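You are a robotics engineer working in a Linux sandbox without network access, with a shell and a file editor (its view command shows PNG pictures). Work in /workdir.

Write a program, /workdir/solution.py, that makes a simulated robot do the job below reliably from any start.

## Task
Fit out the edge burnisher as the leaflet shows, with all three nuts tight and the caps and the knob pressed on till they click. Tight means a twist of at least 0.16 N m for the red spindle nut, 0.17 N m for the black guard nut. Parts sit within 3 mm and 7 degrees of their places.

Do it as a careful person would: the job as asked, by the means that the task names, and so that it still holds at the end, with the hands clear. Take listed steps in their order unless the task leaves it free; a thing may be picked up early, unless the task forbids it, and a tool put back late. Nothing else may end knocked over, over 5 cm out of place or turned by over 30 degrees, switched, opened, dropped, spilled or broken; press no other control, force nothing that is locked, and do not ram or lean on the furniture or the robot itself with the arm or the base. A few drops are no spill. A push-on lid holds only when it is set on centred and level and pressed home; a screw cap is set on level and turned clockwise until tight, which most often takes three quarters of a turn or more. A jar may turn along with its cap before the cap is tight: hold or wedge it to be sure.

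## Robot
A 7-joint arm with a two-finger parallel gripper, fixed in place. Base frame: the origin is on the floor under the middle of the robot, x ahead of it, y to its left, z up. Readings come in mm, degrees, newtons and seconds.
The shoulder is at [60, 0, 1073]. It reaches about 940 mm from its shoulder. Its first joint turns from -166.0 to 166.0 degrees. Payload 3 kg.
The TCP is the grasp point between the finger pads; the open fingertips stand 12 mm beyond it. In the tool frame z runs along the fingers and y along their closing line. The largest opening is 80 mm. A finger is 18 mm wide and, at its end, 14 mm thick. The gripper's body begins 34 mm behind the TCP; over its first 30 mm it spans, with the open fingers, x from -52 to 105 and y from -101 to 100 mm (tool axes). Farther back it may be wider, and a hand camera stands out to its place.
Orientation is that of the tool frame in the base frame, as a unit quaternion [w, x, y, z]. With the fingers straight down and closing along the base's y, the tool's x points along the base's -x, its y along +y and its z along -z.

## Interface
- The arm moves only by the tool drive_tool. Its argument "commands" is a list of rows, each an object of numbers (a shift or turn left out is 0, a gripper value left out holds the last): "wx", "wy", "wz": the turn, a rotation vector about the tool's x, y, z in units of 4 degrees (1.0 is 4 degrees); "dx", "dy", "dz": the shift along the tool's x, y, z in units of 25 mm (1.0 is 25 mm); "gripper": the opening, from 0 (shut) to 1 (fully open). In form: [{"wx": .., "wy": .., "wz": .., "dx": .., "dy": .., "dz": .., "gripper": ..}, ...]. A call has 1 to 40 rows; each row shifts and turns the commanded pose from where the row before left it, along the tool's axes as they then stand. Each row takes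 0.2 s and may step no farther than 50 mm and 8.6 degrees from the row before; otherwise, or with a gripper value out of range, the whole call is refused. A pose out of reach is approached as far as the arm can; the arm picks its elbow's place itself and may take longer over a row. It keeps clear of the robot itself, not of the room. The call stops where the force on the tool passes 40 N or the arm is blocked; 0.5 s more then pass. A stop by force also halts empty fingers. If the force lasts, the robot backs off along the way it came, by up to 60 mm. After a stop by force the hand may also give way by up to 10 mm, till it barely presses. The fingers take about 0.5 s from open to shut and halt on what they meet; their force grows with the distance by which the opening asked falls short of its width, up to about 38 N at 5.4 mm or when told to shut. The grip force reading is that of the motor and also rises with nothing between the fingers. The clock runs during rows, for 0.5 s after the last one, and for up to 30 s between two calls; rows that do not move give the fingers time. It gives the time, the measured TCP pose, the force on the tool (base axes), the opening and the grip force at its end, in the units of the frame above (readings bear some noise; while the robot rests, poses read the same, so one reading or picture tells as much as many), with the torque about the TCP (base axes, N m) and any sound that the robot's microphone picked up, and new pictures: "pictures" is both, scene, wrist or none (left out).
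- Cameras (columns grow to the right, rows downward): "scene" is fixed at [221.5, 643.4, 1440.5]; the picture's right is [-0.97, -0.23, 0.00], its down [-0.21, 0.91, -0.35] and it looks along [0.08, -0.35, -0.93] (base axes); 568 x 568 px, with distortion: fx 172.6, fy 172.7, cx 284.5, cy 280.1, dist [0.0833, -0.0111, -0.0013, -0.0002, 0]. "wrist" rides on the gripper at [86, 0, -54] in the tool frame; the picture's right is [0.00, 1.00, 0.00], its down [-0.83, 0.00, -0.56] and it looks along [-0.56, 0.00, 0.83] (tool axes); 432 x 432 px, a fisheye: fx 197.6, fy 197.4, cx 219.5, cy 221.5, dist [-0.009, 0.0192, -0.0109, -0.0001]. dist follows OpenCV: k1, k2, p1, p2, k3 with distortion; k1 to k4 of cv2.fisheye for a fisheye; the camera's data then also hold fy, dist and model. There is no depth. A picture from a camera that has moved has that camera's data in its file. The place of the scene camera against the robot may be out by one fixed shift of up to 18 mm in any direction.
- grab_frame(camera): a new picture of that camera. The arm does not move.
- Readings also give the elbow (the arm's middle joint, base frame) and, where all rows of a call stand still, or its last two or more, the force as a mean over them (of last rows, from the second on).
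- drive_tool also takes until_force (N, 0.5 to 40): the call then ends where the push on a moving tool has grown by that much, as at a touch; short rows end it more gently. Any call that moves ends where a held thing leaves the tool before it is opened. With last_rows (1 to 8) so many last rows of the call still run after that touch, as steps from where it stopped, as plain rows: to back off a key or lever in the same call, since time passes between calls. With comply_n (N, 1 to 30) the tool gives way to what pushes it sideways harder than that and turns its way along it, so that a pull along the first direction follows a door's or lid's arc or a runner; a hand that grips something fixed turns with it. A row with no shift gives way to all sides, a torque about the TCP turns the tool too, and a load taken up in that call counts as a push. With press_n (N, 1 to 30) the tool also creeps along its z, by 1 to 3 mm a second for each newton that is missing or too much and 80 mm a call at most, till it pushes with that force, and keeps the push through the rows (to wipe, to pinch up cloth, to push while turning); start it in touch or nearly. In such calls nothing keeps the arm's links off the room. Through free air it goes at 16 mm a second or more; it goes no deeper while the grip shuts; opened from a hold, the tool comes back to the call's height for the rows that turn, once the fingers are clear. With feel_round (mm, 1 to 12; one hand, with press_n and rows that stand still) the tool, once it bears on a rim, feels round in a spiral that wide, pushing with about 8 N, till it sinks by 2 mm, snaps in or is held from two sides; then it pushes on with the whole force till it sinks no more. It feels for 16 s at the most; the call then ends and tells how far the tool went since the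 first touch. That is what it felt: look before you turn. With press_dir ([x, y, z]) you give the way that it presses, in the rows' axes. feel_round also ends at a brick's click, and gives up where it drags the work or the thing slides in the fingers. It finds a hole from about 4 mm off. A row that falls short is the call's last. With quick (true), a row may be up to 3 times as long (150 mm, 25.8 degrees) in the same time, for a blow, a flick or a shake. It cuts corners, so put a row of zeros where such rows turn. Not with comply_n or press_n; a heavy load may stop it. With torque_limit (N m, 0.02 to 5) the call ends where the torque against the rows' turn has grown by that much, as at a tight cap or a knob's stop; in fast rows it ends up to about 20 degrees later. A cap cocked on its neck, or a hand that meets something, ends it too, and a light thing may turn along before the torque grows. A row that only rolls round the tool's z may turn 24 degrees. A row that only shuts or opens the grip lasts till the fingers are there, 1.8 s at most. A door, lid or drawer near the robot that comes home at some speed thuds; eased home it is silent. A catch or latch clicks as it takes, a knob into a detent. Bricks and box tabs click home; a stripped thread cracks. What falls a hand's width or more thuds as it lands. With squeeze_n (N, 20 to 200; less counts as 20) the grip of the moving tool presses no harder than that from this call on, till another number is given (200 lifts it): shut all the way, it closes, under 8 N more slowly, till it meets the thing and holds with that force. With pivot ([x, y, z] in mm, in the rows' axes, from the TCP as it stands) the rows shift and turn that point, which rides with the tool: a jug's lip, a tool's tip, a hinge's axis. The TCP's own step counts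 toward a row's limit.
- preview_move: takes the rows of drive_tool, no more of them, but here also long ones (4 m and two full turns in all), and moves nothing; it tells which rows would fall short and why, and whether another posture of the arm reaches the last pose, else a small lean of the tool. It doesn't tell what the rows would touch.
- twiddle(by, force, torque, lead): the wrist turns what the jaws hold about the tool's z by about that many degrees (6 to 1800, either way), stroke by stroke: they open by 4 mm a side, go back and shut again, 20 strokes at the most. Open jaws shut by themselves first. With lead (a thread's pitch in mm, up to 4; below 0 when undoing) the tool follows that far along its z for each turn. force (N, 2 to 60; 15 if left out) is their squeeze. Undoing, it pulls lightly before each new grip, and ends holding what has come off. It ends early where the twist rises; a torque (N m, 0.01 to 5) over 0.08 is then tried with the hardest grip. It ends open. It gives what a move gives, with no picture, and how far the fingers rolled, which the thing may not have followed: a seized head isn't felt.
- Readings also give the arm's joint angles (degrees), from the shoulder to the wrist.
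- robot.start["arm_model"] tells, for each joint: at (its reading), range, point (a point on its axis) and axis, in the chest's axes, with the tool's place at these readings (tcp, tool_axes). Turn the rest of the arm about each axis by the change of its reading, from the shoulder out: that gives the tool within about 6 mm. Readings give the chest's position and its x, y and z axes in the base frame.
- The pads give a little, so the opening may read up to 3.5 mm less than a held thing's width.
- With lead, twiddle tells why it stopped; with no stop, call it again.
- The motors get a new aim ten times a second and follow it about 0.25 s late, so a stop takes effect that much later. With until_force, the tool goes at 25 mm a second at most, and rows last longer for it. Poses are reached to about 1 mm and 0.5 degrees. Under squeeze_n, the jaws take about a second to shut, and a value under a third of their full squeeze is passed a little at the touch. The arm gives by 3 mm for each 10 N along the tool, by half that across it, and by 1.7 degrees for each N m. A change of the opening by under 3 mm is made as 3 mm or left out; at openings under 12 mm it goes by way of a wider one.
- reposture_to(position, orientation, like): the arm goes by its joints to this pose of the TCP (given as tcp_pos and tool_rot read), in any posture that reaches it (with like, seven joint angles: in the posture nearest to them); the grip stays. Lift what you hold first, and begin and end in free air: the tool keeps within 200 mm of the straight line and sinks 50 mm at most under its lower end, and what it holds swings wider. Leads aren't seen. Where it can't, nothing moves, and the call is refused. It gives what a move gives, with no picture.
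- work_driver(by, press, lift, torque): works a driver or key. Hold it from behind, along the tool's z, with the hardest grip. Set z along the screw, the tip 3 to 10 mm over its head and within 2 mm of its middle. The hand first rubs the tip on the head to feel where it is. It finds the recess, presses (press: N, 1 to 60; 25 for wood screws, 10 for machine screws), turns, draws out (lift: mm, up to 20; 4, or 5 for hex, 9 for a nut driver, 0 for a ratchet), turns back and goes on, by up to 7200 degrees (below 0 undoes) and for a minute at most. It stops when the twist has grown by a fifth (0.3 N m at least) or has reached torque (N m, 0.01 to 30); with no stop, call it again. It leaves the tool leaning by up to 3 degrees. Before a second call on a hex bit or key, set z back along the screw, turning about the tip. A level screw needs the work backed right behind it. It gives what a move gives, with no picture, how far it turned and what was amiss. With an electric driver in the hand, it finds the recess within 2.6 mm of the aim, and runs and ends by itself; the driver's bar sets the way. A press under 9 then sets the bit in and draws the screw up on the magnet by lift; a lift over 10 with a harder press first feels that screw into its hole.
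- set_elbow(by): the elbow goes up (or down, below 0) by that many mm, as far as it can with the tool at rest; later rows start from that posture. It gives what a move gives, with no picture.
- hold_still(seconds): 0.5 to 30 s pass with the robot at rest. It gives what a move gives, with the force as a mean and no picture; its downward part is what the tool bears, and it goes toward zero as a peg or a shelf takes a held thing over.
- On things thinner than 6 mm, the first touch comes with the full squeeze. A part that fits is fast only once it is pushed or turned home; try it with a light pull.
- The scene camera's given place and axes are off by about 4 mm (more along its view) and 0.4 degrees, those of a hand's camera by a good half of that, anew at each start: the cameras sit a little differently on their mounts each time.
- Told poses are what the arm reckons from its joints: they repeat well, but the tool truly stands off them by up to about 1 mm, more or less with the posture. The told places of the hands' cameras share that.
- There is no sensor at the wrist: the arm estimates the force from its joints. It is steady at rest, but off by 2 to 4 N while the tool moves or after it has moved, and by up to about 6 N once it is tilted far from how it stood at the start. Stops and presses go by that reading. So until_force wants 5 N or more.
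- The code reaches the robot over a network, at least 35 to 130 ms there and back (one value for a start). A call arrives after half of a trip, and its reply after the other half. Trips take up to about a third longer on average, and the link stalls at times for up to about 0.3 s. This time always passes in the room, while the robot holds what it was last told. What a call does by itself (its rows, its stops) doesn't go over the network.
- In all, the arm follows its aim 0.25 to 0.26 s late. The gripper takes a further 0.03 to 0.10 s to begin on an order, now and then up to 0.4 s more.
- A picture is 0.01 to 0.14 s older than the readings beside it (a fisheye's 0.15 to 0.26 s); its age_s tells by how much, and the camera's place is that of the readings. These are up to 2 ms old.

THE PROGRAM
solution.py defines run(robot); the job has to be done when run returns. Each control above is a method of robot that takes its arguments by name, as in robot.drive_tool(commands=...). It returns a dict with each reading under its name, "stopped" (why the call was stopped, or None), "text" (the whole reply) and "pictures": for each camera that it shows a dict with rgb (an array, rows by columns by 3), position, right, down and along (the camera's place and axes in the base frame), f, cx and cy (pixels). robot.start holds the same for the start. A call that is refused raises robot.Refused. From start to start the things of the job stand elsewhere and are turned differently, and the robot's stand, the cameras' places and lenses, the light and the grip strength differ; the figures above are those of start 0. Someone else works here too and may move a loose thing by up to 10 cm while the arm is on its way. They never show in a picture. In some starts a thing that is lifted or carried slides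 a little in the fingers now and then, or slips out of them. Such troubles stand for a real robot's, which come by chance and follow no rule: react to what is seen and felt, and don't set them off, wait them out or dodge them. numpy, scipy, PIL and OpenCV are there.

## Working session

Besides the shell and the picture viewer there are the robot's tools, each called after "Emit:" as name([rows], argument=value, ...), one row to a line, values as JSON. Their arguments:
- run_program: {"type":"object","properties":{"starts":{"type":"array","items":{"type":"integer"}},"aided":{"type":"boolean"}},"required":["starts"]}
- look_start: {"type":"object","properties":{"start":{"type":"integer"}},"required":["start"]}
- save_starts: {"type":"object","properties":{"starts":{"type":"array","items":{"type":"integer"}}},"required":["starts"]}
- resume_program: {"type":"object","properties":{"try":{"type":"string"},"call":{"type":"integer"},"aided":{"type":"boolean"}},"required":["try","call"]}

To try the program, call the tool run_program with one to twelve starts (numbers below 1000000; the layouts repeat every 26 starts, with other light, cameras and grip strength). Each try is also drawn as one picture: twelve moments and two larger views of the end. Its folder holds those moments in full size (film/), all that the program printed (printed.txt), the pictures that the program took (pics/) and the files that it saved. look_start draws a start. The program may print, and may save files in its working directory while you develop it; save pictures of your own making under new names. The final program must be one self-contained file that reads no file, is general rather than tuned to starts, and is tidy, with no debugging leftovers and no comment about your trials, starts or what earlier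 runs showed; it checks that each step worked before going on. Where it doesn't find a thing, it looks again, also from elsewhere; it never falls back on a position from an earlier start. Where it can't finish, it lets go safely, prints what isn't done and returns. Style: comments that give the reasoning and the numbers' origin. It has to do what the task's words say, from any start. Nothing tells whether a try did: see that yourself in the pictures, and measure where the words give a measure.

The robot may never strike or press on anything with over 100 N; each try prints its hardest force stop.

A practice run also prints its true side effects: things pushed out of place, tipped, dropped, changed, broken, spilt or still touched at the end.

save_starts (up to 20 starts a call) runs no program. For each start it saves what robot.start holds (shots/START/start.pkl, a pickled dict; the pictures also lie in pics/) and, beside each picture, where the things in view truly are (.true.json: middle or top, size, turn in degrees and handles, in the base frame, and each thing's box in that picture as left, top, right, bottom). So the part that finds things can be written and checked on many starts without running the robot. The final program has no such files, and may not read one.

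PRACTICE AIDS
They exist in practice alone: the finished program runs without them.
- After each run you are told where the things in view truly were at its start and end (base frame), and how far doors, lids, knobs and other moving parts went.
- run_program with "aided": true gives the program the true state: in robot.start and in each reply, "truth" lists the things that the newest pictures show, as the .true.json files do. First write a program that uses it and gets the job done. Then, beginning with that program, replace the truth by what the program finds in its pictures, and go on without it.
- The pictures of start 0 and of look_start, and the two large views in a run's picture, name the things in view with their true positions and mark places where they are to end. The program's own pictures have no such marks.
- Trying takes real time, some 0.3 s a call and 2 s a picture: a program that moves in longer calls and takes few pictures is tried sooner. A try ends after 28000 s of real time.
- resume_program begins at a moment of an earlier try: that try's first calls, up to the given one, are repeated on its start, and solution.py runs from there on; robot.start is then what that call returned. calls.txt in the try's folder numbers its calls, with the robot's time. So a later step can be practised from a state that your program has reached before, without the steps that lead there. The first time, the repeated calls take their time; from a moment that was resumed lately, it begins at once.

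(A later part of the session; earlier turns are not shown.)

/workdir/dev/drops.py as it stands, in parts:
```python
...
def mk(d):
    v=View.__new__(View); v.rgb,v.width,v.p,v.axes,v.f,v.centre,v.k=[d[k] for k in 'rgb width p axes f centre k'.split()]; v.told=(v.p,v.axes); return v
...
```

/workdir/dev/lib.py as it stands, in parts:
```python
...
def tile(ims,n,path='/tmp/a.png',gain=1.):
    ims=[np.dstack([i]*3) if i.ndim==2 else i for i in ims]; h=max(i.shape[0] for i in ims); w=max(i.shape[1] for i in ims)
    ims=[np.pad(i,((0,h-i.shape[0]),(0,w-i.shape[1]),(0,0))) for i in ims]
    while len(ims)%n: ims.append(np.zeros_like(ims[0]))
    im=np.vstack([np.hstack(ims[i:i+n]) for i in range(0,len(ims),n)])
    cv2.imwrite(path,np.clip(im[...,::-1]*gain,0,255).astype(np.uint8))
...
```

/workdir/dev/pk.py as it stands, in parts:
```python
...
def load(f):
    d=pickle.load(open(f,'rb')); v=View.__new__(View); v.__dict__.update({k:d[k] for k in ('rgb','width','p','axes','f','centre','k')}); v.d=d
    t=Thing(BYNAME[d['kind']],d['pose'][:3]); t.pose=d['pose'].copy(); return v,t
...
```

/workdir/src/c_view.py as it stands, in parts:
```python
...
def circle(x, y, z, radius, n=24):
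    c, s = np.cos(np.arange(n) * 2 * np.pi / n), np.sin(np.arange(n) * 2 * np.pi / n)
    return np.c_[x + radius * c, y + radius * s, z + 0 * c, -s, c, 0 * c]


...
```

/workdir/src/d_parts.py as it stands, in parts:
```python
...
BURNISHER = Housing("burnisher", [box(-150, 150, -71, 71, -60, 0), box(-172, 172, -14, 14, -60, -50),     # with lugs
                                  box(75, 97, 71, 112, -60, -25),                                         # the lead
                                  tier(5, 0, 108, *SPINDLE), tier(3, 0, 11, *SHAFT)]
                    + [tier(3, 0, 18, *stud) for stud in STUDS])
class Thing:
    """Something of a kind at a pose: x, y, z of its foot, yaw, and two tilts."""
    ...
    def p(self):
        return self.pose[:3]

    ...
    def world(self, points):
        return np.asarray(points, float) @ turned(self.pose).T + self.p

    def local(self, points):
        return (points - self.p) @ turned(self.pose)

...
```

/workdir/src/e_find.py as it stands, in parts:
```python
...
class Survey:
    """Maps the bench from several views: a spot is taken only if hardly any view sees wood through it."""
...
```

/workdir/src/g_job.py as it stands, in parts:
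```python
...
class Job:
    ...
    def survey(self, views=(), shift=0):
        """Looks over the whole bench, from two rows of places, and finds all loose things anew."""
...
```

```bash
cd /workdir && sed -n 1,300p src/g_job.py
```

```text
# ---------------------------------------------------------------- the job

# The leaflet's steps. Heights are those of the part's foot above the burnisher's top: where it first
# meets its seat, how low the hand takes it, and where it ends.
Step = namedtuple("Step", "kind spot entry low home")
STEPS = ([Step(PAN, (0, -44.5), -51, -51, -52)]
         + [Step(kind, SPINDLE, 108, max(home, 67), home)
            for kind, home in ((COLLAR, 0), (FELT, 10), (SPACER, 26), (DARK, 36), (PALE, 58), (FLANGE, 80))]
         + [Step(RED_NUT, SPINDLE, 108, 97, 89), Step(GUARD, (0, STUDS[0][1]), 18, 0, 0)]
         + [Step(NUT, stud, 18, 10, 3.3) for stud in STUDS]
         + [Step(AXLE, hole, 0, -19, -19) for hole in AXLE_HOLES]
         + [Step(SPOOL, hole, 47, 8, 8) for hole in AXLE_HOLES]
         + [Step(CAP, hole, 47, 40, 40) for hole in AXLE_HOLES]
         + [Step(KNOB, SHAFT, 11, 0.5, 0.5), Step(SOCKET, RECESS, 0, -20, -20), Step(WAX, RECESS, 16, -16, -16)])
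PAN_START, PAN_STOP = (0, -127), (0, -63)                                   # just short of the slot, and nearly in
LANE = Kind("lane", [box(-50, 50, -190, -71, -60, 0)])                      # what the pan sweeps on its way in
LEANS = (0, 12, -12, 22, -22, 30, -30, 38, -38, 46, 55)
Plan = namedtuple("Plan", "score grip lean pick place")


class Job:
    def __init__(self, robot):
        self.arm = Arm(robot)
        self.bench = Bench(self.arm)
        self.mount = np.zeros(6)
        self.burnisher = None
        self.wanted = list(KIT)             # kinds that are not on the burnisher yet
        self.held = self.plan = None        # the part in the hand, in the hand's frame, and how it is held
        self.over_seat = None               # the hand's pose at the present step's seat, once it has got there
        self.placed = False                 # whether that step's part has been left on its seat

    def look(self):
        return self.arm.picture().remount(self.mount)

    # ---- getting about

    def travel(self, p, axes, opening=None):
        """Up, across at the lowest height that clears everything by a good margin, and down."""
        arm, load = self.arm, None
        if self.held:
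            x, y, a, b, r, low, high = self.held.kind.solids.T
            corners = (x - a - r).min(), (x + a + r).max(), (y - b - r).min(), (y + b + r).max(), 0, high.max()
            load = self.held.world(skin(*corners, 12)) @ hand_axes(0, self.plan.lean)
        legs = self.route(p, axes, max(arm.width, opening or 0), load)
        arm.follow(legs[0])
        arm.straighten()
        arm.follow(legs[0][-1:] + legs[1], opening=opening, rest=True)

    def route(self, p, axes, opening, load):
        """Far out and close in, the wrist has little room to turn, so the turns are made at a middling
        distance, and with the hand upright if a leaning one would run out of reach or flip the wrist."""
        arm, routes = self.arm, []
        a, d = arm.polar(arm.p, arm.axes), arm.polar(p, axes)
        for low, high in (([400, -270, -90], [700, 270, 90]), ([450, -100, 0], [620, 190, 0])):
            b, c = a.copy(), d.copy()
            for stop in (b, c):
                stop[[1, 3, 4]] = np.clip(stop[[1, 3, 4]], low, high)
            for z in np.arange(max(a[2], d[2]), max(a[2] + 1, 1120), 15):
                legs = [arm.arc([np.r_[s[:2], z, s[3:]] for s in stops]) for stops in ((a, b, c), (c, d))]
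                legs[0][:0] = [(at_height(arm.p, z), arm.axes)] * 2
                ps, turns = map(np.array, zip(*legs[0], *legs[1]))
                if self.bench.clearance(ps, turns, opening, self.bench.things, load).min() > 32:
                    _, _, q, room = arm.posture(ps, turns)
                    ease = min(room.min() - min(room[0], room[-1], 8), 30 - abs(np.diff(q, axis=0)).max())
                    routes.append((ease, [legs[0], legs[1] + legs[1][-1:] + [(p, axes)]]))
                    break
            if routes and routes[-1][0] > -1:
                break
        if not routes:
            raise Trouble("there is no free way")
        if len(routes) > 1 or routes[0][0] <= -1: log('route', [r[0] for r in routes], a, d)
        return max(routes, key=lambda route: route[0])[1]

    # ---- finding things

    def find_burnisher(self):
        """Looks from where the arm is, then all along the bench, until it sees the burnisher from above.
        Its outline, seen with the hand turned in five ways, also shows how the camera sits on its mount."""
        arm, start = self.arm, bearing(self.arm.p - self.arm.shoulder)
        for turn in (None, 0, 45, -45, 90, -90):
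            if turn is not None:
                self.travel(*arm.from_polar(np.clip(start + turn, -150, 150), 520, 1080, 0, 0))
            guess = find_burnisher(self.look())
            if not guess:
                continue
            out = bearing(guess.p - arm.shoulder)
            self.travel(at_height(guess.p - 30 * heading(out), 1050), hand_axes(out))
            views = [self.look()]
            guess = find_burnisher(views[0])
            if guess and guess.refit(views, 9) > 0.3:
                break
        else:
            raise Trouble("the burnisher is not in sight")
        for yaw in (-100, -30, 40, 110, 180):
            self.travel(at_height(guess.p, 945), hand_axes(out + yaw))
            views.append(self.look())
        self.burnisher = guess
        self.bench.fixed = [guess]
        self.calibrate(views, (8, 6, 4, 2.5))
        return views

    def calibrate(self, views, reaches):
        result, _ = fit(views, BURNISHER.outline, self.burnisher.pose, [10, 10, 0, 3, 0, 0], reaches, self.mount)
        self.burnisher.pose, self.mount = result[:6], result[6:]
        for view in views:
            view.remount(self.mount)

    def survey(self, views=(), shift=0):
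        """Looks over the whole bench, from two rows of places, and finds all loose things anew."""
        arm, first, views = self.arm, self.bench.spots is None, list(views)
        for y, xs in ((-130, (0, 220, 440)), (130, (440, 220, 0, -220, -440)), (-130, (-440, -220))):
            for x in xs:
                out = at_height(self.burnisher.world([x + shift, y, 0]) - arm.shoulder, 0)
                p = at_height(arm.shoulder + unit(out) * np.clip(flat(out), 380, 740), 980)
                self.travel(p, hand_axes(self.burnisher.yaw + 90), 80.0)
                views.append(self.look())
        if first:
            self.calibrate(views, (4, 2.5, 1.5, 1.5))
        survey = Survey(views, self.burnisher)
        if first:
            self.bench.spots = survey.spots()
            self.bench.fixed += filter(None, [survey.leaflet()])
        self.bench.identify(survey, self.wanted)

    def find(self, kind):
        for shift in (None, 80, -80):
            if shift:
                self.survey(shift=shift)
            parts = [thing for thing in self.bench.loose if thing.kind is kind]
            if parts:
                return min(parts, key=lambda part: flat(part.p - self.arm.shoulder))
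        raise Trouble(f"no {kind.name} is in sight")

    # ---- planning

    def seat(self, step, z, spot=None):
        return Thing(step.kind, self.burnisher.world([*(spot or step.spot), z]), self.burnisher.yaw)

    def best_plan(self, part, way, grips, things):
        """The best way to hold a part both where it is and along `way`. The lean has to be the same at
        both ends, and so has the direction unless the part is round."""
        best, things = Plan(-1, *[None] * 4), [t for t in things if t is not part]
        for lean in LEANS:
            for grip in grips:
                if best.score >= 18.5 - 0.1 * abs(lean):
                    return best
                picks = self.bench.poses([part], grip, lean, things)
                places = self.bench.poses(way, grip, lean, things) if way else picks
                if part.kind.round:
                    picks, places = ([max(poses, key=lambda q: q.score - 0.005 * abs(self.arm.polar(q.p, q.axes)[3] - 45))]
                                     for poses in (picks, places))
                for pick, place in zip(picks, places):
                    score = min(pick.score, place.score)
                    if score > 0 and max(score - 0.1 * abs(lean), 0.1) > best.score:
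                        best = Plan(max(score - 0.1 * abs(lean), 0.1), grip, lean, pick, place)
        return best

    def free_spots(self, part):
        """Poses on open bench for a part, the roomiest and nearest first."""
        spots, kind = self.bench.spots, part.kind
        things = [t for t in self.bench.things if t is not part] + [Thing(LANE, self.burnisher.p, self.burnisher.yaw)]
        room = np.min([gaps(t.local(spots), t.kind.solids)[0].min(1) for t in things], 0) - kind.radius
        reach = np.hypot(*(spots - self.arm.shoulder)[:, :2].T)
        merit = np.minimum(room, 60) - 0.02 * np.linalg.norm(spots - part.p, axis=1) - 0.3 * np.maximum(abs(reach - 540) - 130, 0)
        merit[room < 15] = -np.inf
        for _ in range(8):
            best = spots[np.argmax(merit)]
            if merit.max() > -np.inf:
                yield from (Thing(kind, best, part.yaw + turn) for turn in ((0,) if kind.round else (0, 45, -45, 90, -90, 135, -135, 180)))
            merit[np.linalg.norm(spots - best, axis=1) < 70] = -np.inf

    def make_plan(self, part, way, grips, busy=()):
        """A plan, after moving any loose parts that stand in the way; None if that does not help."""
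        bench, busy = self.bench, [part, *busy]
        for _ in range(4):
            plan = self.best_plan(part, way, grips, bench.things)
            if plan.score > 0:
                return plan
            movable = [t for t in bench.loose if t.kind.grips and t not in busy]
            plan = self.best_plan(part, way, grips, [t for t in bench.things if t not in movable])
            if plan.score < 0:
                break
            self.move_aside(min(movable, key=lambda t: min(
                bench.clearance(q.p[None], q.axes[None], opening_for(plan.grip), [t])[0] for q in plan[3:])), busy=busy)
        return None

    def move_aside(self, part, onward=None, busy=()):
        """Sets a part down on open bench; with `onward`, somewhere that it can be fitted from."""
        if self.make_plan(part, [], part.kind.grips, busy):
            for spot in self.free_spots(part):
                others = [t for t in self.bench.things if t is not part]
                if onward and self.best_plan(spot, onward, part.kind.grips[:1], others).score < 0:
                    continue
                plan = self.best_plan(part, [spot], part.kind.grips, others)
                if plan.score > 0:
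                    self.pick(part, plan)
                    return self.set_down(spot)
        raise Trouble(f"the hand cannot get at the {part.kind.name}")

    # ---- handling

    def hand_frame(self):
        """A frame that rides with the hand and is level while the hand keeps its lean."""
        p, axes = self.arm.measured()
        return p, axes @ hand_axes(0, self.plan.lean).T

    def foot(self):
        """Where the held part's foot is."""
        origin, frame = self.hand_frame()
        return origin + frame @ self.held.p

    def hand_for(self, goal):
        """The tool's pose that puts the held part at `goal`, and the part's foot in the tool's frame."""
        level, yaw = hand_axes(0, self.plan.lean), yaw_and_lean(self.plan.place.axes)[0]
        frame = rotz(yaw + self.held.yaw if goal.kind.round else goal.yaw) @ turned(self.held.pose).T
        return goal.p - frame @ self.held.p, frame @ level, self.held.p @ level

    def grips(self, grip):
        """The pads give, so the opening reads a little under the width."""
        return -3.5 < self.arm.width - grip.width < 2.5

    def pick(self, part, plan):
        arm, kind, grip, axes = self.arm, part.kind, plan.grip, plan.pick.axes
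        # First look along the fingers' direction, from above any loose thing, if the arm can get there.
        over = at_height(plan.pick.p, max(TABLE + 115, plan.pick.p[2] + 45))
        sight = part.p - axes[:, 2] * (over[2] + 54 - part.p[2]) / -axes[2, 2] - axes @ [86, 0, -54]
        tries = [q + rise * UP for rise in (0, 30, 60, 100) for q in (at_height(sight, over[2]), over)]
        self.travel(next((q for q in tries if arm.posture(q, axes)[3] > 2 and self.bench.clearance(
            q[None], axes[None], opening_for(grip), self.bench.things)[0] > 20), tries[-1]), axes, opening_for(grip))
        views, before = [self.look()], part.pose.copy()
        share = part.refit(views, 6)
        log('look', kind.name, 'share', share, 'colour', part.off_colour(views), 'moved', part.pose - before, views=views, thing=part)
        if share < 0.12 or part.off_colour(views) > 3:
            self.bench.refuted.append(part)
            raise Trouble(f"the {kind.name} is not where it was")
        p = part.world([grip.x, grip.y, grip.tips + fingertip(plan.lean)])
        axes = rotz(part.yaw - before[3]) @ axes
        # It may be moved at the last moment, so look again just before the fingers go down, and then once
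        # more between them, which gives its height against the hand as well.
        self.travel(at_height(p, over[2] - 15), axes)
        arm.go(at_height(p, min(arm.p[2], part.p[2] + kind.height + fingertip(plan.lean) + 45)), step=10, rest=True)
        views.append(self.look())
        share = copy.copy(part).refit(views[1:], 0)
        log('near', share, part.off_colour(views[1:]), views=views[1:], thing=part)
        if share < 0.06:
            raise Trouble(f"the {kind.name} has been moved")
        if arm.touch(p - arm.p, step=5):
            raise Trouble(f"the hand met something over the {kind.name}")
        views.append(self.look())
        share = part.refit(views, 0, (1, 1, 0.7, 1, 0, 0))
        arm.pinch(grip.width, kind.squeeze)
        log('grip', share, 'z', part.p[2], 'w', arm.width, 'lean', plan.lean, 'score', plan.pick.score, plan.place.score, views=views[2:], thing=part)
        if not self.grips(grip):
            self.bench.refuted.append(part)
            raise Trouble(f"the fingers did not close on the {kind.name}")
        self.bench.loose.remove(part)
        self.plan = plan
        origin, frame = self.hand_frame()
        self.held = Thing(kind, (part.p - origin) @ frame, part.yaw - bearing(frame[:, 0]))
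        # The closing fingers centre the part and square it up.
        self.held.pose[3] = self.held.yaw if kind.round else 90 * round(self.held.yaw / 90)
        self.held.pose[5] = Rotation.align_vectors([frame[2]], [UP])[0].as_rotvec(degrees=True)[1]
        self.held.pose[1] -= self.held.world([grip.x, grip.y, grip.tips])[1]
        arm.go(arm.p + 25 * UP, step=10)

    def check_held(self, view):
        """Finds the part in the hand anew. If it has slid, it has done so downward."""
        held, view = self.held, view.seen_from(*self.hand_frame())
        if not self.grips(self.plan.grip):
            raise Trouble(f"the {held.kind.name} has slipped")
        before = held.pose.copy()
        slide = held.stray(view, np.arange(-12, -1, 0.5)[:, None] * UP) if held.kind is not PAN else np.zeros(3)
        held.pose[:3] += slide
        share = held.refit([view], 0, (0.3, 0.5, 0.3, 0.5, 0.3, 0.3))
        log('check', share, 'SLID' * int(slide.any()), 'moved', held.pose - before, 'w', self.arm.width, views=[view], thing=held)
        if -slide[2] > (held.kind.height - self.plan.grip.tips) / 2:
            raise Trouble(f"the {held.kind.name} has slid too far in the fingers")

    def let_go(self):
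        self.arm.jaws(opening_for(self.plan.grip))
        self.held = None

    def set_down(self, spot):
        arm = self.arm
        p, axes, _ = self.hand_for(spot)
        self.travel(p + 25 * UP, axes)
        hit = arm.touch(-28 * UP, 5, 1.5)
        log('set', hit, self.foot())
        if not self.grips(self.plan.grip):
            raise Trouble(f"the {spot.kind.name} has slipped")
        spot.pose[:2] = self.foot()[:2]
        self.let_go()
        arm.go(arm.p + 40 * UP, step=15)
        self.bench.loose.append(spot)
        return spot

    def put_back(self):
        """Sets down what the hand holds, in the grip that it has."""
```

```bash
cd /workdir && sed -n 300,600p src/g_job.py; cat src/t_dev.py
```

```text
        """Sets down what the hand holds, in the grip that it has."""
        held, plan = Thing(self.held.kind, self.foot(), bearing(self.hand_frame()[1][:, 0]) + self.held.yaw), self.plan
        grip = plan.grip if held.kind.round else plan.grip._replace(yaws=[-self.held.yaw])
        for spot in self.free_spots(held):
            place = max(self.bench.poses([spot], grip, plan.lean, self.bench.things), key=lambda pose: pose.score)
            if place.score > 0:
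                self.plan = plan._replace(place=place)
                return self.set_down(spot)
        raise Trouble(f"there is no room to set the {held.kind.name} down")

    # ---- fitting

    def burnisher_in(self, view):
        """The burnisher as it appears from here: the arm's own small errors then drop out."""
        here = copy.copy(self.burnisher)
        here.refit([view], 0, (1, 1, 0.7, 0.15, 0, 0))
        return here

    def line_up(self, step, z, spot=None):
        """Takes the held part to a height over its seat, by a picture that shows both it and the burnisher."""
        self.travel(*self.hand_for(self.seat(step, z + 10, spot))[:2])
        view = self.look()
        self.check_held(view)
        here = self.burnisher_in(view)
        log('deck', self.burnisher.local(here.p), here.yaw - self.burnisher.yaw)
        self.arm.settle(*self.hand_for(Thing(step.kind, here.world([*(spot or step.spot), z]), here.yaw)))
        return here

    def insert(self, step):
        """Lowers the held part onto its seat, and feels for the seat if it lands on the rim."""
        arm = self.arm
        for _ in range(2):
            here = self.line_up(step, step.entry + 3)
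            log('aim', here.local(self.foot()) - [*step.spot, 0])
            for feel in (False, True):
                if feel:
                    arm.press(10, feel_round=4)
                    log('felt', here.local(self.foot()) - [*step.spot, 0])
                hit = arm.touch(min(step.low - 0.5 - here.local(self.foot())[2], -0.5) * UP)
                log('down', hit, here.local(self.foot()) - [*step.spot, 0], 'F', arm.reply['contact_force'])
                if not self.grips(self.plan.grip):
                    raise Trouble(f"the {step.kind.name} has slipped")
                if here.local(self.foot())[2] < max(step.entry - 4, step.low + 5):
                    return
            arm.go(arm.p + 10 * UP)
        raise Trouble(f"the {step.kind.name} does not go on")

    def slide_pan(self, step):
        """Slides the pan nearly in and then pushes it home by the end of its handle: that way
        even a leaning hand stays off the housing."""
        arm = self.arm
        here = self.line_up(step, step.entry, PAN_START)
        way = heading(here.yaw + 90)
        hit = arm.touch((PAN_STOP[1] - here.local(self.foot())[1]) * way, step=3)
        log('slid', hit, here.local(self.foot()), 'F', arm.reply['contact_force'])
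        if hit or not self.grips(self.plan.grip):
            arm.go(arm.p + (PAN_START[1] - here.local(self.foot())[1]) * way, step=10)
            raise Trouble("the pan does not go in")
        self.let_go()
        arm.go(arm.p - 22 * way, step=10)
        arm.jaws(0)
        start = arm.p       # 6 mm from the handle, less with a lean, and the pan has 18 mm to go
        for force in (7, 15):
            hit = arm.touch(start + 33 * way - arm.p, force)
            log('pushed', hit, (arm.p - start) @ way, 'lean', self.plan.lean)
        home = hit and (arm.p - start) @ way > 19
        arm.go(arm.p - 8 * way)
        if not home:
            raise Trouble("the pan does not go home")

    def release(self, step):
        """The hand cannot follow a part far down the spindle, so it feels whether the part has slid on
        by itself. One that has stuck is lifted a little, which squares it up, and let go again."""
        arm, grip = self.arm, self.plan.grip
        fall = self.burnisher.local(self.foot())[2] - step.home
        self.let_go()
        for _ in range(4):
            if fall < step.kind.height - grip.tips + 4:
                return
            arm.jaws(grip.width - 7)
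            stuck = self.grips(grip)
            if stuck:
                log('STUCK')
                arm.go(arm.p + 2 * UP)
            arm.jaws(opening_for(grip))
            if not stuck:
                return
        raise Trouble(f"the {step.kind.name} is stuck on the spindle")

    def press_home(self, step):
        """Pushes on its top with the fingertips shut: between the pads it would slide before it clicks."""
        arm, kind = self.arm, step.kind
        grip = kind.grips[0]._replace(tips=kind.height + 2, width=0)
        plan = self.best_plan(self.seat(step, step.home), [], [grip], self.bench.things)
        if plan.score < 0:
            raise Trouble(f"there is no room to press the {kind.name} on")
        p, axes = plan.pick.p - at_height(plan.pick.axes @ [-9 * np.sign(plan.lean), 0, 12], 0), plan.pick.axes
        self.travel(p + 20 * UP, axes, 40.0)
        p = p + self.burnisher_in(self.look()).world([*step.spot, 0]) - self.seat(step, 0).p
        arm.jaws(0)
        arm.settle(p + 6 * UP, axes, np.zeros(3))
        arm.touch(-10 * UP, step=1)
        for force in (15, 22, 30, 30):
            if not self.clicked():
                arm.press(force)
                log('press', force, 'lean', plan.lean, 'z', arm.p[2] - p[2], arm.sounds, 'F', arm.reply['contact_force'])
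        arm.go(arm.p + 30 * UP, step=10)
        arm.jaws(40.0)
        if not self.clicked():
            raise Trouble(f"the {kind.name} does not click")

    def clicked(self):
        return any("snap" in sound or "click" in sound for sound in self.arm.sounds)

    def tighten_red(self, step):
        arm, grip = self.arm, RED_NUT.grips[0]
        pose = max(self.bench.poses([self.seat(step, step.low)], grip, 0, self.bench.fixed),
                   key=lambda q: -abs(arm.polar(q.p, q.axes)[3] - 45))
        self.travel(pose.p + 25 * UP, pose.axes, opening_for(grip))
        arm.settle(pose.p + 2 * UP, pose.axes, np.zeros(3))
        for _ in range(6):
            reply = arm.note(arm.robot.twiddle(by=720, force=20, torque=0.25, lead=2))
            arm.adopt()
            log('twiddle', arm.p[2], reply['stopped'], reply['fingers rolled'])
            if reply["stopped"]:
                break
        arm.go(arm.p + 30 * UP, step=15, rest=True)
        if "rose to the torque" not in (reply["stopped"] or ""):
            raise Trouble("the spindle nut does not come tight")

    def tighten_black(self, step):
        """The guard and the wheels leave the hand no room to spin, so it leans away from them and turns
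        the nut in strokes about the stud. It is down after nearly seven turns. The torque reading wanders
        by up to 0.2 N m, so it counts as tight once the twist has grown by 0.35 N m in three strokes running;
        each stroke starts with open fingers, which puts the joints' friction into the baseline."""
        arm, grip = self.arm, NUT.grips[0]._replace(yaws=range(0, 360, 5), tips=4.5)
        strokes = []
        for lean in (-25, -20, -15, 20, 25, 30, 35):
            poses = self.bench.poses([self.seat(step, step.home)], grip, lean, self.bench.things)
            for i in range(len(poses)):
                run = next(n for n in range(25) if n == 24 or poses[(i - n) % len(poses)].score < 7)
                strokes.append((run, [poses[(i - n) % len(poses)] for n in range(run)]))
        count, poses = max(strokes, key=lambda stroke: stroke[0])
        log('stroke', count * 5 - 5, yaw_and_lean(poses[0].axes))
        if count < 7:
            raise Trouble("there is no room to turn the guard nut")
        self.travel(poses[0].p + 25 * UP, poses[0].axes, opening_for(grip))
        p = poses[0].p + self.burnisher_in(self.look()).world([*step.spot, 0]) - self.seat(step, 0).p
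        if arm.touch(p - arm.p):
            raise Trouble("the hand met something over the guard nut")
        axes, turn, done, stops = poses[0].axes, 5 * (count - 1), 0, 0
        hist = ''
        while stops < 3 and done < 13 * 360:
            arm.follow([(p, axes), (p, rotz(-4) @ axes)], rest=True)
            arm.pinch(grip.width, 200)
            if not self.grips(grip):
                raise Trouble("the fingers did not close on the guard nut")
            hit = arm.wind(p, rotz(-min(40, turn)) @ axes, 0.3 if done > 5 * 360 else (0.2, 0.3)[len(hist) % 2])
            hist += '-S'[hit]
            if done > 5 * 360:
                stops = stops + 1 if hit else max(stops - 1, 0)
            if not stops:
                arm.follow([(p, rotz(-turn) @ axes)])
            arm.jaws(opening_for(grip) - 3)
            done += turn - 4
        log('turns', done / 360, hist, 'z', arm.measured()[0][2] - p[2])
        arm.go(arm.p + 25 * UP, step=15, rest=True)
        if stops < 3:
            raise Trouble("the guard nut does not come tight")

    def way(self, step):
        """The lowest poses that the hand takes a part to."""
        return [self.seat(step, step.low, spot) for spot in ((PAN_START, PAN_STOP) if step.kind is PAN else (None,))]

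    def make_room(self, steps):
        """Moves the parts that would be out of the hand's reach once the steps before theirs are done."""
        bench, built = self.bench, []
        for step in steps:
            for part in [t for t in bench.loose if t.kind is step.kind]:
                now, then = (self.best_plan(part, [], part.kind.grips, bench.fixed + more).score for more in ([], built))
                if then < min(7, now - 1):
                    self.move_aside(part, self.way(step))
            built.append(self.seat(step, step.home))

    def place(self, step):
        arm, bench, kind, way = self.arm, self.bench, step.kind, self.way(step)
        if kind is PAN:
            lane = Thing(LANE, self.burnisher.p, self.burnisher.yaw)
            for thing in list(bench.loose):
                if thing.kind is not PAN and lane.overlaps(thing):
                    self.move_aside(thing)
        part = self.find(kind)
        plan = self.make_plan(part, way, kind.grips[:1])
        if not plan:
            part = self.move_aside(part, way)
            plan = self.make_plan(part, way, kind.grips[:1])
        if not plan:
            raise Trouble(f"there is no room to fit the {kind.name}")
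        self.pick(part, plan)
        arm.sounds.clear()
        if kind is PAN:
            self.slide_pan(step)
        else:
            self.over_seat = plan.place
            self.insert(step)
            self.release(step)
        self.placed = True
        self.wanted.remove(kind)
        arm.go(arm.p + 30 * UP, step=15, rest=True)

    def finish(self, step):
        kind = step.kind
        if kind is RED_NUT:
            self.tighten_red(step)
        elif kind is NUT:
            self.tighten_black(step)
        elif kind in (CAP, KNOB) and not self.clicked():
            self.press_home(step)
        if kind is not PAN and not self.seated(step):
            raise Trouble(f"the {kind.name} is not seen on its seat")

    def seated(self, step):
        """Whether a picture shows the part at home: no higher up, and by its edges or at least its colour."""
        view, part = self.look(), self.seat(step, step.home)
        rise = part.stray(view, np.arange(5, max(step.entry - step.home, 5) + 2, 0.5)[:, None] * UP)
        share = part.refit([view], 0, (0.5, 0.5, 1, 0.2, 0, 0))
        log('height', rise[2], share, part.off_colour([view]), views=[view], thing=part)
        return not rise.any() and share > (0.05 if part.off_colour([view]) < 1 else 0.22)

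    def free_hand(self):
        """Sets down what the hand still holds, or else opens it and lifts it; tells which it was."""
        arm = self.arm
        if self.held:
            arm.jaws(0)
        if self.held and arm.width > 1.5:
            arm.go(arm.p + 15 * UP, step=15)
            return self.put_back()
        self.held = None
        arm.jaws(min(80, max(arm.opening, arm.width + 10)))
        arm.go(arm.p + 30 * UP, step=15)
        return None

    def recover(self, step, trouble):
        if isinstance(trouble, OutOfReach):
            self.arm.untangle()
        if self.free_hand() or self.placed or self.bench.spots is None:
            return
        self.survey()
        missing = Counter(self.wanted) - Counter(thing.kind for thing in self.bench.loose)
        log('resurvey', [k.name for k in missing] or '')
        if missing[step.kind] and self.over_seat:      # it may have dropped just where it belongs
            self.travel(self.over_seat.p + 30 * UP, self.over_seat.axes, opening_for(step.kind.grips[0]))
            if self.seated(step):
                self.placed = True
                self.wanted.remove(step.kind)

    def do(self, steps):
        """Does the first of the steps, starting over from a fresh look after any trouble."""
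        step, trouble, self.placed, self.over_seat = steps[0], None, False, None
        for _ in range(6):
            try:
                log('==', step.kind.name)
                fresh = trouble or self.bench.spots is None
                if trouble:
                    self.recover(step, trouble)
                if self.bench.spots is None:
                    self.survey(self.find_burnisher())
                    log('found', len(self.bench.loose), 'mount', self.mount)
                if not self.placed:
                    if fresh:
                        self.make_room(steps)
                    self.place(step)
                self.finish(step)
                return self.bench.fixed.append(self.seat(step, step.home))
            except Trouble as new:
                trouble = new
                log(f"TROUBLE {step.kind.name}: {trouble}", 'at', self.arm.p, yaw_and_lean(self.arm.axes), self.arm.reply['joint angles'])
        raise trouble

    def run(self):
        steps = list(STEPS)
        try:
            while steps:
                self.do(steps)
                steps.pop(0)
        except (Trouble, self.arm.robot.Refused) as trouble:
            print(f"Stopped: {trouble}. Not done: " + ", ".join(step.kind.name for step in steps))
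            with suppress(Trouble):
                self.free_hand()
        with suppress(Trouble):
            self.arm.go(at_height(self.arm.p, max(self.arm.p[2], 1000)))

import pickle, traceback, os
SEEN = []; TRUTH = []; JOB = None; NPIC = 0; CALLS = 0; STEP = ''
def fmt(a):
    if isinstance(a, (np.ndarray, list, tuple)) and len(a) and not isinstance(a[0], str): return '[' + ' '.join(f'{float(v):.2f}'.rstrip('0').rstrip('.') for v in a) + ']'
    return f'{a:.2f}' if isinstance(a, (float, np.floating)) else str(a)
def log(*a, views=(), thing=None):
    global NPIC
    tag = ''
    for v in views[:1]:
        pickle.dump(dict(rgb=v.rgb, width=v.width, p=v.p, axes=v.axes, f=v.f, centre=v.centre, k=v.k, kind=thing.kind.name, pose=thing.pose.copy(), tag=a[0], truth=TRUTH, tcp=JOB.arm.measured()), open(f'p{NPIC:03d}.pkl', 'wb')); tag = f'p{NPIC:03d}'; NPIC += 1
        key = {'spindle nut': 'spindle nut', 'guard': 'yellow', 'axle cap': ' cap', 'dark wheel': 'dark', 'pale wheel': 'pale', 'burnisher': 'zzz'}.get(thing.kind.name, thing.kind.name)
        at = JOB.arm.measured()[0]; c = sorted((np.linalg.norm(t[1] - at), t[1]) for t in TRUTH if key in t[0] and t[1])
        if c:
            mid = thing.world([0, 0, thing.kind.height / 2])
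            if a[0] in ('held', 'check', 'carried'): o, fr = JOB.hand_frame(); mid = o + fr @ mid
            a = a + ('ERR', np.round(mid - c[0][1], 1))
    if a[0] == 'found': pickle.dump(dict(fixed=[t.pose for t in JOB.bench.fixed], loose=[(t.kind.name, t.pose.copy()) for t in JOB.bench.loose], spots=JOB.bench.spots, shoulder=JOB.arm.shoulder), open('world.pkl', 'wb'))
    LOG.write(f"{JOB.arm.reply['time']:.0f} c{CALLS} {tag} " + ' '.join(map(fmt, a)) + '\n'); LOG.flush()
class Spy:
    def __init__(s, robot): s.r = robot
    def __getattr__(s, n):
        f = getattr(s.r, n)
        if n in ('start', 'Refused'): return f
        def call(**k):
            global CALLS
            CALLS += 1; r = f(**k)
            if r.get('truth'): TRUTH[:] = [(t['name'], t.get('centre'), t.get('yaw'), t.get('size')) for t in r['truth']]
            for t in r.get('truth') or []:
                c = t.get('centre')
                if c and not any(n_ == t['name'] and np.linalg.norm(np.subtract(c, c_)) < 3.5 for n_, c_ in SEEN):
                    first = sum(n_ == t['name'] for n_, c_ in SEEN) < (2 if any(w in t['name'] for w in ('guide', 'cap', 'guard nut')) else 1)
                    SEEN.append((t['name'], c))
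                    if not first and np.linalg.norm(np.subtract(c, JOB.arm.measured()[0])) > 110: log('NEW', t['name'], c, t.get('size'), 'tcp', JOB.arm.measured()[0].round())
            if r.get('stopped') and 'as much as was asked' not in r['stopped'] and 'amount asked' not in r['stopped']: log('STOPPED', n, r['stopped'][:200])
            for l in r['text'].split('\n'):
                if l.startswith('heard'): log(l)
            if n == 'twiddle' or 'feel_round' in k: log('TEXT', ' | '.join(l for l in r['text'].split('\n') if not l.startswith(('tool_rot', 'joint', 'elbow', 'chest', 'time')))[:600])
            return r
        return call
def run(robot):
    global JOB, LOG
    LOG = open('log.txt', 'w'); JOB = Job(Spy(robot))
    try: JOB.run()
    except Exception: print(traceback.format_exc()[-300:]); log(traceback.format_exc())
```

```bash
cd /workdir && cat dev/drops.py dev/lib.py dev/py; cat dev/t_drop.py; ls runs/037_start27 runs/037_start31
```

```text
exec(open('dev/lib.py').read())
def mk(d):
    v=View.__new__(View); v.rgb,v.width,v.p,v.axes,v.f,v.centre,v.k=[d[k] for k in 'rgb width p axes f centre k'.split()]; v.told=(v.p,v.axes); return v
if __name__=='__main__':
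    ims=[]
    for f in sorted(glob.glob('runs/037_*/close*.pkl')):
        d=pickle.load(open(f,'rb')); t=d['truth']
        if not any(w in t[0] for w in sys.argv[1:]) or abs(t[1][2]-740-t[3][2]/2)<1.2: continue
        for v in d['V'][:3]:
            r=max(t[3])/2+2; im=crop(mk(v),np.array(t[1])+r*np.array([[1,0,0],[-1,0,0],[0,1,0],[0,-1,0]]),120,4,False).copy()
            cv2.putText(im,f[14:16]+':'+f[-6:-4]+' '+str(round(t[1][2]-740)),(2,10),0,.35,(255,255,0)); ims.append(im)
    tile(ims,12)
import glob,pickle,sys,json
for f in sorted(glob.glob('/workdir/src/[a-s]_*.py')): exec(compile(open(f).read(),f,'exec'))
def tile(ims,n,path='/tmp/a.png',gain=1.):
    ims=[np.dstack([i]*3) if i.ndim==2 else i for i in ims]; h=max(i.shape[0] for i in ims); w=max(i.shape[1] for i in ims)
    ims=[np.pad(i,((0,h-i.shape[0]),(0,w-i.shape[1]),(0,0))) for i in ims]
    while len(ims)%n: ims.append(np.zeros_like(ims[0]))
    im=np.vstack([np.hstack(ims[i:i+n]) for i in range(0,len(ims),n)])
    cv2.imwrite(path,np.clip(im[...,::-1]*gain,0,255).astype(np.uint8))
def views(d): return [View(v['shot'],v['width']) for v in d['V']]
def lv(f):
    d=pickle.load(open(f,'rb')); v=View(d,d['width']); w,x,y,z=d['rot']; v.tcp=np.array(d['tcp']); v.hand=Rotation.from_quat([x,y,z,w]).as_matrix(); return v
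def crop(v,P,size=240,pad=8,mark=True):
    px=v.project(P); lo,hi=px.min(0)-pad,px.max(0)+pad; c=(lo+hi)/2; k=size/max(hi-lo)
    M=np.array([[k,0,size/2-k*c[0]],[0,k,size/2-k*c[1]]]); im=cv2.warpAffine(v.rgb,M,(size,size),flags=cv2.INTER_CUBIC); im=np.clip(im*(110/max(np.median(im),40)),0,255).astype(np.uint8)
    if mark:
        for q in (px-c)*k+size/2: cv2.circle(im,tuple(int(round(t)) for t in q),1,(0,255,0),-1)
    return im
#!/bin/sh
cd /workdir; OMP_NUM_THREADS=1 OPENBLAS_NUM_THREADS=1 exec python3 "$@"

def save(name, views, **more):
    pickle.dump(dict(V=[dict(rgb=v.rgb, width=v.width, p=v.p, axes=v.axes, f=v.f, centre=v.centre, k=v.k) for v in views], **more), open(name, 'wb'))
def run(robot):
    global JOB, LOG
    LOG = open('log.txt', 'w'); JOB = job = Job(Spy(robot)); arm = job.arm
    job.survey(job.find_burnisher()); log('found', len(job.bench.loose))
    rng = np.random.default_rng(int(abs(job.burnisher.p[0] * 100)))
    kinds = [RED_NUT, NUT, NUT, AXLE, AXLE, SPOOL, SPOOL, CAP, CAP, KNOB, SOCKET, WAX, SPACER, FLANGE, GUARD]
    for kind in kinds:
        try:
            part = next(t for t in job.bench.loose if t.kind is kind)
            plan = job.best_plan(part, [], kind.grips[:1], job.bench.things)
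            if plan.score < 0: log('skip', kind.name); job.bench.loose.remove(part); job.bench.fixed.append(part); continue
            job.pick(part, plan)
            up = at_height(arm.p, 930 + plan.grip.tips)
            rows = [r[0] for r in arm.rows([(up, arm.axes)] * 2)]
            mode = rng.random() < 0.35
            goal = up
            if mode:
                way = job.burnisher.world([job.burnisher.local(up)[0] - 300 * np.sign(job.burnisher.local(up)[0]), job.burnisher.local(up)[1], 0])
                goal = up + 88 * unit(at_height(way - up, 0))
                rows = [r[0] for r in arm.rows([(up, arm.axes)] * 2 + [(goal, arm.axes)])]
                rows[-2]['gripper'] = opening_for(plan.grip) / 80
            else:
                rows[max(0, len(rows) - 2 - rng.integers(2))]['gripper'] = opening_for(plan.grip) / 80
            arm.note(arm.robot.drive_tool(commands=rows + [{}] * 5)); arm.opening = opening_for(plan.grip); arm.adopt(); job.held = None
            job.look()
            c = sorted((flat(np.array(t[1]) - part.p), t) for t in TRUTH if t[1] and kind.name.split()[-1] in t[0] and (kind.name.split()[0] in t[0]))
            log('DROP', kind.name, 'moving' if mode else 'rising', part.p, c and f'{c[0][0]:.0f} {c[0][1]}')
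        except Trouble as t:
            log('TROUBLE', kind.name, t)
            if part in job.bench.loose: job.bench.loose.remove(part)
            job.held = None; arm.jaws(60); arm.go(at_height(arm.p, 950))
    views, truths = [], []
    look = job.look
    def spy():
        views.append(look()); truths.extend(TRUTH); return views[-1]
    job.look = spy; job.survey(); job.look = look
    truth = {(t[0], tuple(np.round(np.array(t[1]) / 4))): t for t in truths if t[1]}
    save('survey.pkl', views, truth=list(truth.values()), fixed=[(t.kind.name, t.pose) for t in job.bench.fixed])
    for i, t in enumerate(truth.values()):
        if any(k.name.split()[-1] in t[0] for k in kinds) and 730 < t[1][2] < 800:
            close, out = [], bearing(np.array(t[1]) - arm.shoulder)
            for yaw in (-70, 30, 130):
                axes = hand_axes(out + yaw); p = at_height(np.array(t[1]) - 10 * heading(out + yaw), 860)
                if arm.posture(p, axes)[3] > 2 and job.bench.clearance(p[None], axes[None], 80, job.bench.things)[0] > 20:
                    with suppress(Trouble):
                        job.travel(p, axes, 80.0); close.append(job.look())
            if close: save(f'close{i:02d}.pkl', close, truth=t)
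runs/037_start27:
calls.txt
close02.pkl
close05.pkl
close07.pkl
close08.pkl
close09.pkl
close10.pkl
close11.pkl
close12.pkl
close13.pkl
close15.pkl
close16.pkl
close17.pkl
film
film.png
log.txt
p000.pkl
p001.pkl
p002.pkl
p003.pkl
p004.pkl
p005.pkl
p006.pkl
p007.pkl
p008.pkl
p009.pkl
p010.pkl
p011.pkl
p012.pkl
p013.pkl
p014.pkl
p015.pkl
p016.pkl
p017.pkl
p018.pkl
p019.pkl
p020.pkl
p021.pkl
p022.pkl
p023.pkl
p024.pkl
p025.pkl
p026.pkl
p027.pkl
p028.pkl
p029.pkl
p030.pkl
p031.pkl
p032.pkl
p033.pkl
p034.pkl
p035.pkl
p036.pkl
p037.pkl
p038.pkl
p039.pkl
p040.pkl
p041.pkl
p042.pkl
p043.pkl
pics
printed.txt
solution.py
survey.pkl
world.pkl

runs/037_start31:
calls.txt
close02.pkl
close05.pkl
close07.pkl
close08.pkl
close09.pkl
close10.pkl
close11.pkl
close12.pkl
close13.pkl
close14.pkl
close15.pkl
film
film.png
log.txt
p000.pkl
p001.pkl
p002.pkl
p003.pkl
p004.pkl
p005.pkl
p006.pkl
p007.pkl
p008.pkl
p009.pkl
p010.pkl
p011.pkl
p012.pkl
p013.pkl
p014.pkl
p015.pkl
p016.pkl
p017.pkl
p018.pkl
p019.pkl
p020.pkl
p021.pkl
p022.pkl
p023.pkl
p024.pkl
p025.pkl
p026.pkl
p027.pkl
p028.pkl
p029.pkl
p030.pkl
p031.pkl
p032.pkl
p033.pkl
p034.pkl
p035.pkl
p036.pkl
p037.pkl
p038.pkl
p039.pkl
p040.pkl
p041.pkl
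p042.pkl
p043.pkl
pics
printed.txt
solution.py
survey.pkl
world.pkl
```

View /workdir/start0/pics/000_wrist.png

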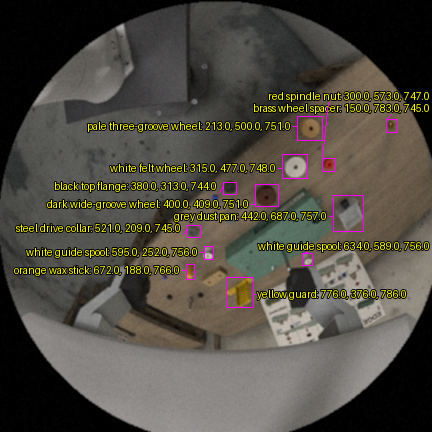

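```bash
cd /workdir && cat > /tmp/q.py <<'E'
import pickle,glob,numpy as np
np.set_printoptions(precision=0,suppress=True)
for f in sorted(glob.glob('runs/036*/world.pkl'))[:6]:
    d=pickle.load(open(f,'rb')); print(f[5:16],[(n[:11],p[:4]) for n,p in d['loose'] if n in('guide axle','block')])
for s in (27,28,31,33,38):
    d=pickle.load(open(f'runs/037_start{s}/survey.pkl','rb'))
    print(s,[(t[0].split()[-1],round(t[1][2]-740)) for t in d['truth'] if t[3] and abs(t[1][2]-740-t[3][2]/2)>1.2 and t[1][2]<800], len(d['truth']))
print(d['truth'][:4])
E
dev/py /tmp/q.py; grep -h DROP runs/037_*/log.txt | grep axle
```

```text
036_start19 [('block', array([537., 305., 740., -45.])), ('guide axle', array([689., 433., 740., -45.])), ('guide axle', array([707., 369., 740., -45.]))]
036_start26 [('guide axle', array([642.,  17., 740., -45.])), ('block', array([715., 267., 740., 135.])), ('guide axle', array([867., 167., 740., -45.]))]
036_start27 [('guide axle', array([340., 275., 740., -90.])), ('block', array([545., -14., 740., -90.])), ('guide axle', array([ 471., -115.,  740.,  -90.]))]
036_start28 [('block', array([ 495., -165.,  740.,  270.])), ('guide axle', array([304.,  95., 740., 270.])), ('guide axle', array([679.,  52., 740., 270.]))]
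036_start30 [('block', array([ 595., -165.,  740.,  -90.])), ('guide axle', array([ 397., -358.,  740.,  -90.])), ('guide axle', array([ 548., -257.,  740.,  -90.]))]
036_start31 [('block', array([679., 234., 740., -45.])), ('guide axle', array([571., 245., 740., -45.])), ('guide axle', array([622., 499., 740., -45.]))]
27 [('guard', 15), ('axle', 8), ('socket', 14), ('stick', 10), ('cap', 8)] 18
28 [('guard', 15), ('spool', 12), ('socket', 14), ('stick', 10)] 17
31 [('axle', 8), ('axle', 8), ('socket', 14), ('stick', 10), ('cap', 8)] 16
33 [('axle', 8), ('socket', 14), ('stick', 10)] 16
38 [('spool', 12)] 16
[('steel drive collar', [581.0, 297.0, 745.0], -147.0, [36.0, 36.0, 10.0]), ('white felt wheel', [578.0, 148.0, 748.0], 92.0, [56.0, 56.0, 16.0]), ('brass wheel spacer', [509.0, 271.0, 745.0], 136.0, [24.0, 23.0, 10.0]), ('dark wide-groove wheel', [747.0, 162.0, 751.0], 84.0, [54.0, 54.0, 22.0])]
194 c113  DROP guide axle rising [338.96 275.71 740.2] 4 ('steel guide axle', [342.0, 278.0, 773.0], 93.0, [18.0, 18.0, 67.0])
215 c128  DROP guide axle rising [470.26 -114.73 740.71] 2 ('steel guide axle', [472.0, -115.0, 773.0], -104.0, [18.0, 18.0, 67.0])
274 c167  DROP axle cap moving [615.48 48.15 740.1] 230 ('blue axle cap', [388.0, 83.0, 748.0], -101.0, [16.0, 16.0, 13.0])
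188 c108  DROP guide axle rising [304.38 95.99 740.34] 1 ('steel guide axle', [305.0, 96.0, 773.0], -73.0, [18.0, 18.0, 67.0])
207 c121  DROP guide axle rising [679.31 51.8 740.03] 3 ('steel guide axle', [682.0, 50.0, 773.0], -15.0, [18.0, 18.0, 67.0])
268 c160  DROP axle cap moving [289.26 23.01 740.45] 164 ('blue axle cap', [396.0, -102.0, 746.0], -82.0, [16.0, 16.0, 13.0])
289 c173  DROP axle cap moving [395.85 -102.66 740.33] 10 ('blue axle cap', [398.0, -93.0, 746.0], -82.0, [16.0, 16.0, 13.0])
171 c111  DROP guide axle moving [570.01 244.8 740.48] 173 ('steel guide axle', [411.0, 312.0, 748.0], 96.0, [18.0, 18.0, 67.0])
188 c124  DROP guide axle rising [620.89 498.61 739.89] 3 ('steel guide axle', [623.0, 500.0, 773.0], 146.0, [18.0, 18.0, 67.0])
241 c160  DROP axle cap rising [729.59 294.45 741.38] 261 ('blue axle cap', [633.0, 52.0, 746.0], 128.0, [16.0, 16.0, 13.0])
259 c173  DROP axle cap rising [633.08 53.28 740.68] 127 ('blue axle cap', [518.0, 107.0, 748.0], -110.0, [16.0, 16.0, 13.0])
186 c109  DROP guide axle rising [831.14 316.88 740.95] 4 ('steel guide axle', [834.0, 319.0, 773.0], -13.0, [18.0, 18.0, 67.0])
204 c122  DROP guide axle rising [600.1 224.97 746.38] 85 ('steel guide axle', [523.0, 188.0, 748.0], 79.0, [18.0, 18.0, 67.0])
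265 c161  DROP axle cap rising [770.48 164.84 740.72] 19 ('blue axle cap', [752.0, 161.0, 746.0], 35.0, [16.0, 16.0, 13.0])
185 c111  DROP guide axle rising [514.25 -387.22 740.18] 2 ('steel guide axle', [516.0, -389.0, 773.0], -64.0, [18.0, 18.0, 67.0])
203 c124  DROP guide axle rising [773.23 -296.42 740] 4 ('steel guide axle', [777.0, -298.0, 773.0], -92.0, [18.0, 18.0, 67.0])
269 c165  DROP axle cap rising [593.8 -184.15 741.04] 10 ('blue axle cap', [604.0, -186.0, 746.0], -44.0, [16.0, 16.0, 13.0])
287 c178  DROP axle cap moving [548.46 -339.04 740.85] 163 ('blue axle cap', [604.0, -186.0, 746.0], -44.0, [16.0, 16.0, 13.0])
```

```bash
cd /workdir && cat > dev/stray.py <<'E'
exec(open('dev/drops.py').read().split("if __name__")[0])
ims=[]
for s in (27,28,31,33,38):
    d=pickle.load(open(f'runs/037_start{s}/survey.pkl','rb')); V=[mk(v) for v in d['V']]
    b=Thing(BURNISHER,[0,0,0]); b.pose=d['fixed'][0][1]
    S=Survey(V,b); im=np.zeros(S.low.shape+(3,),np.uint8); im[S.top]=60; im[S.low&S.top]=(255,255,255); im[S.low&~S.open&S.top]=(120,120,120)
    for f in glob.glob(f'runs/037_start{s}/close*.pkl'):
        t=pickle.load(open(f,'rb'))['truth']
        if abs(t[1][2]-740-t[3][2]/2)>1.2:
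            q=b.local(np.array(t[1])); c=(int((q[0]+700)/2),int((q[1]+300)/2)); cv2.circle(im,c,22,(255,0,0)); cv2.putText(im,t[0].split()[-1],(c[0]+20,c[1]-10),0,.4,(255,255,0))
    ims.append(im[::1][10:320,50:650])
tile(ims,2)
E
dev/py dev/stray.py
```

```text
(no output)
```

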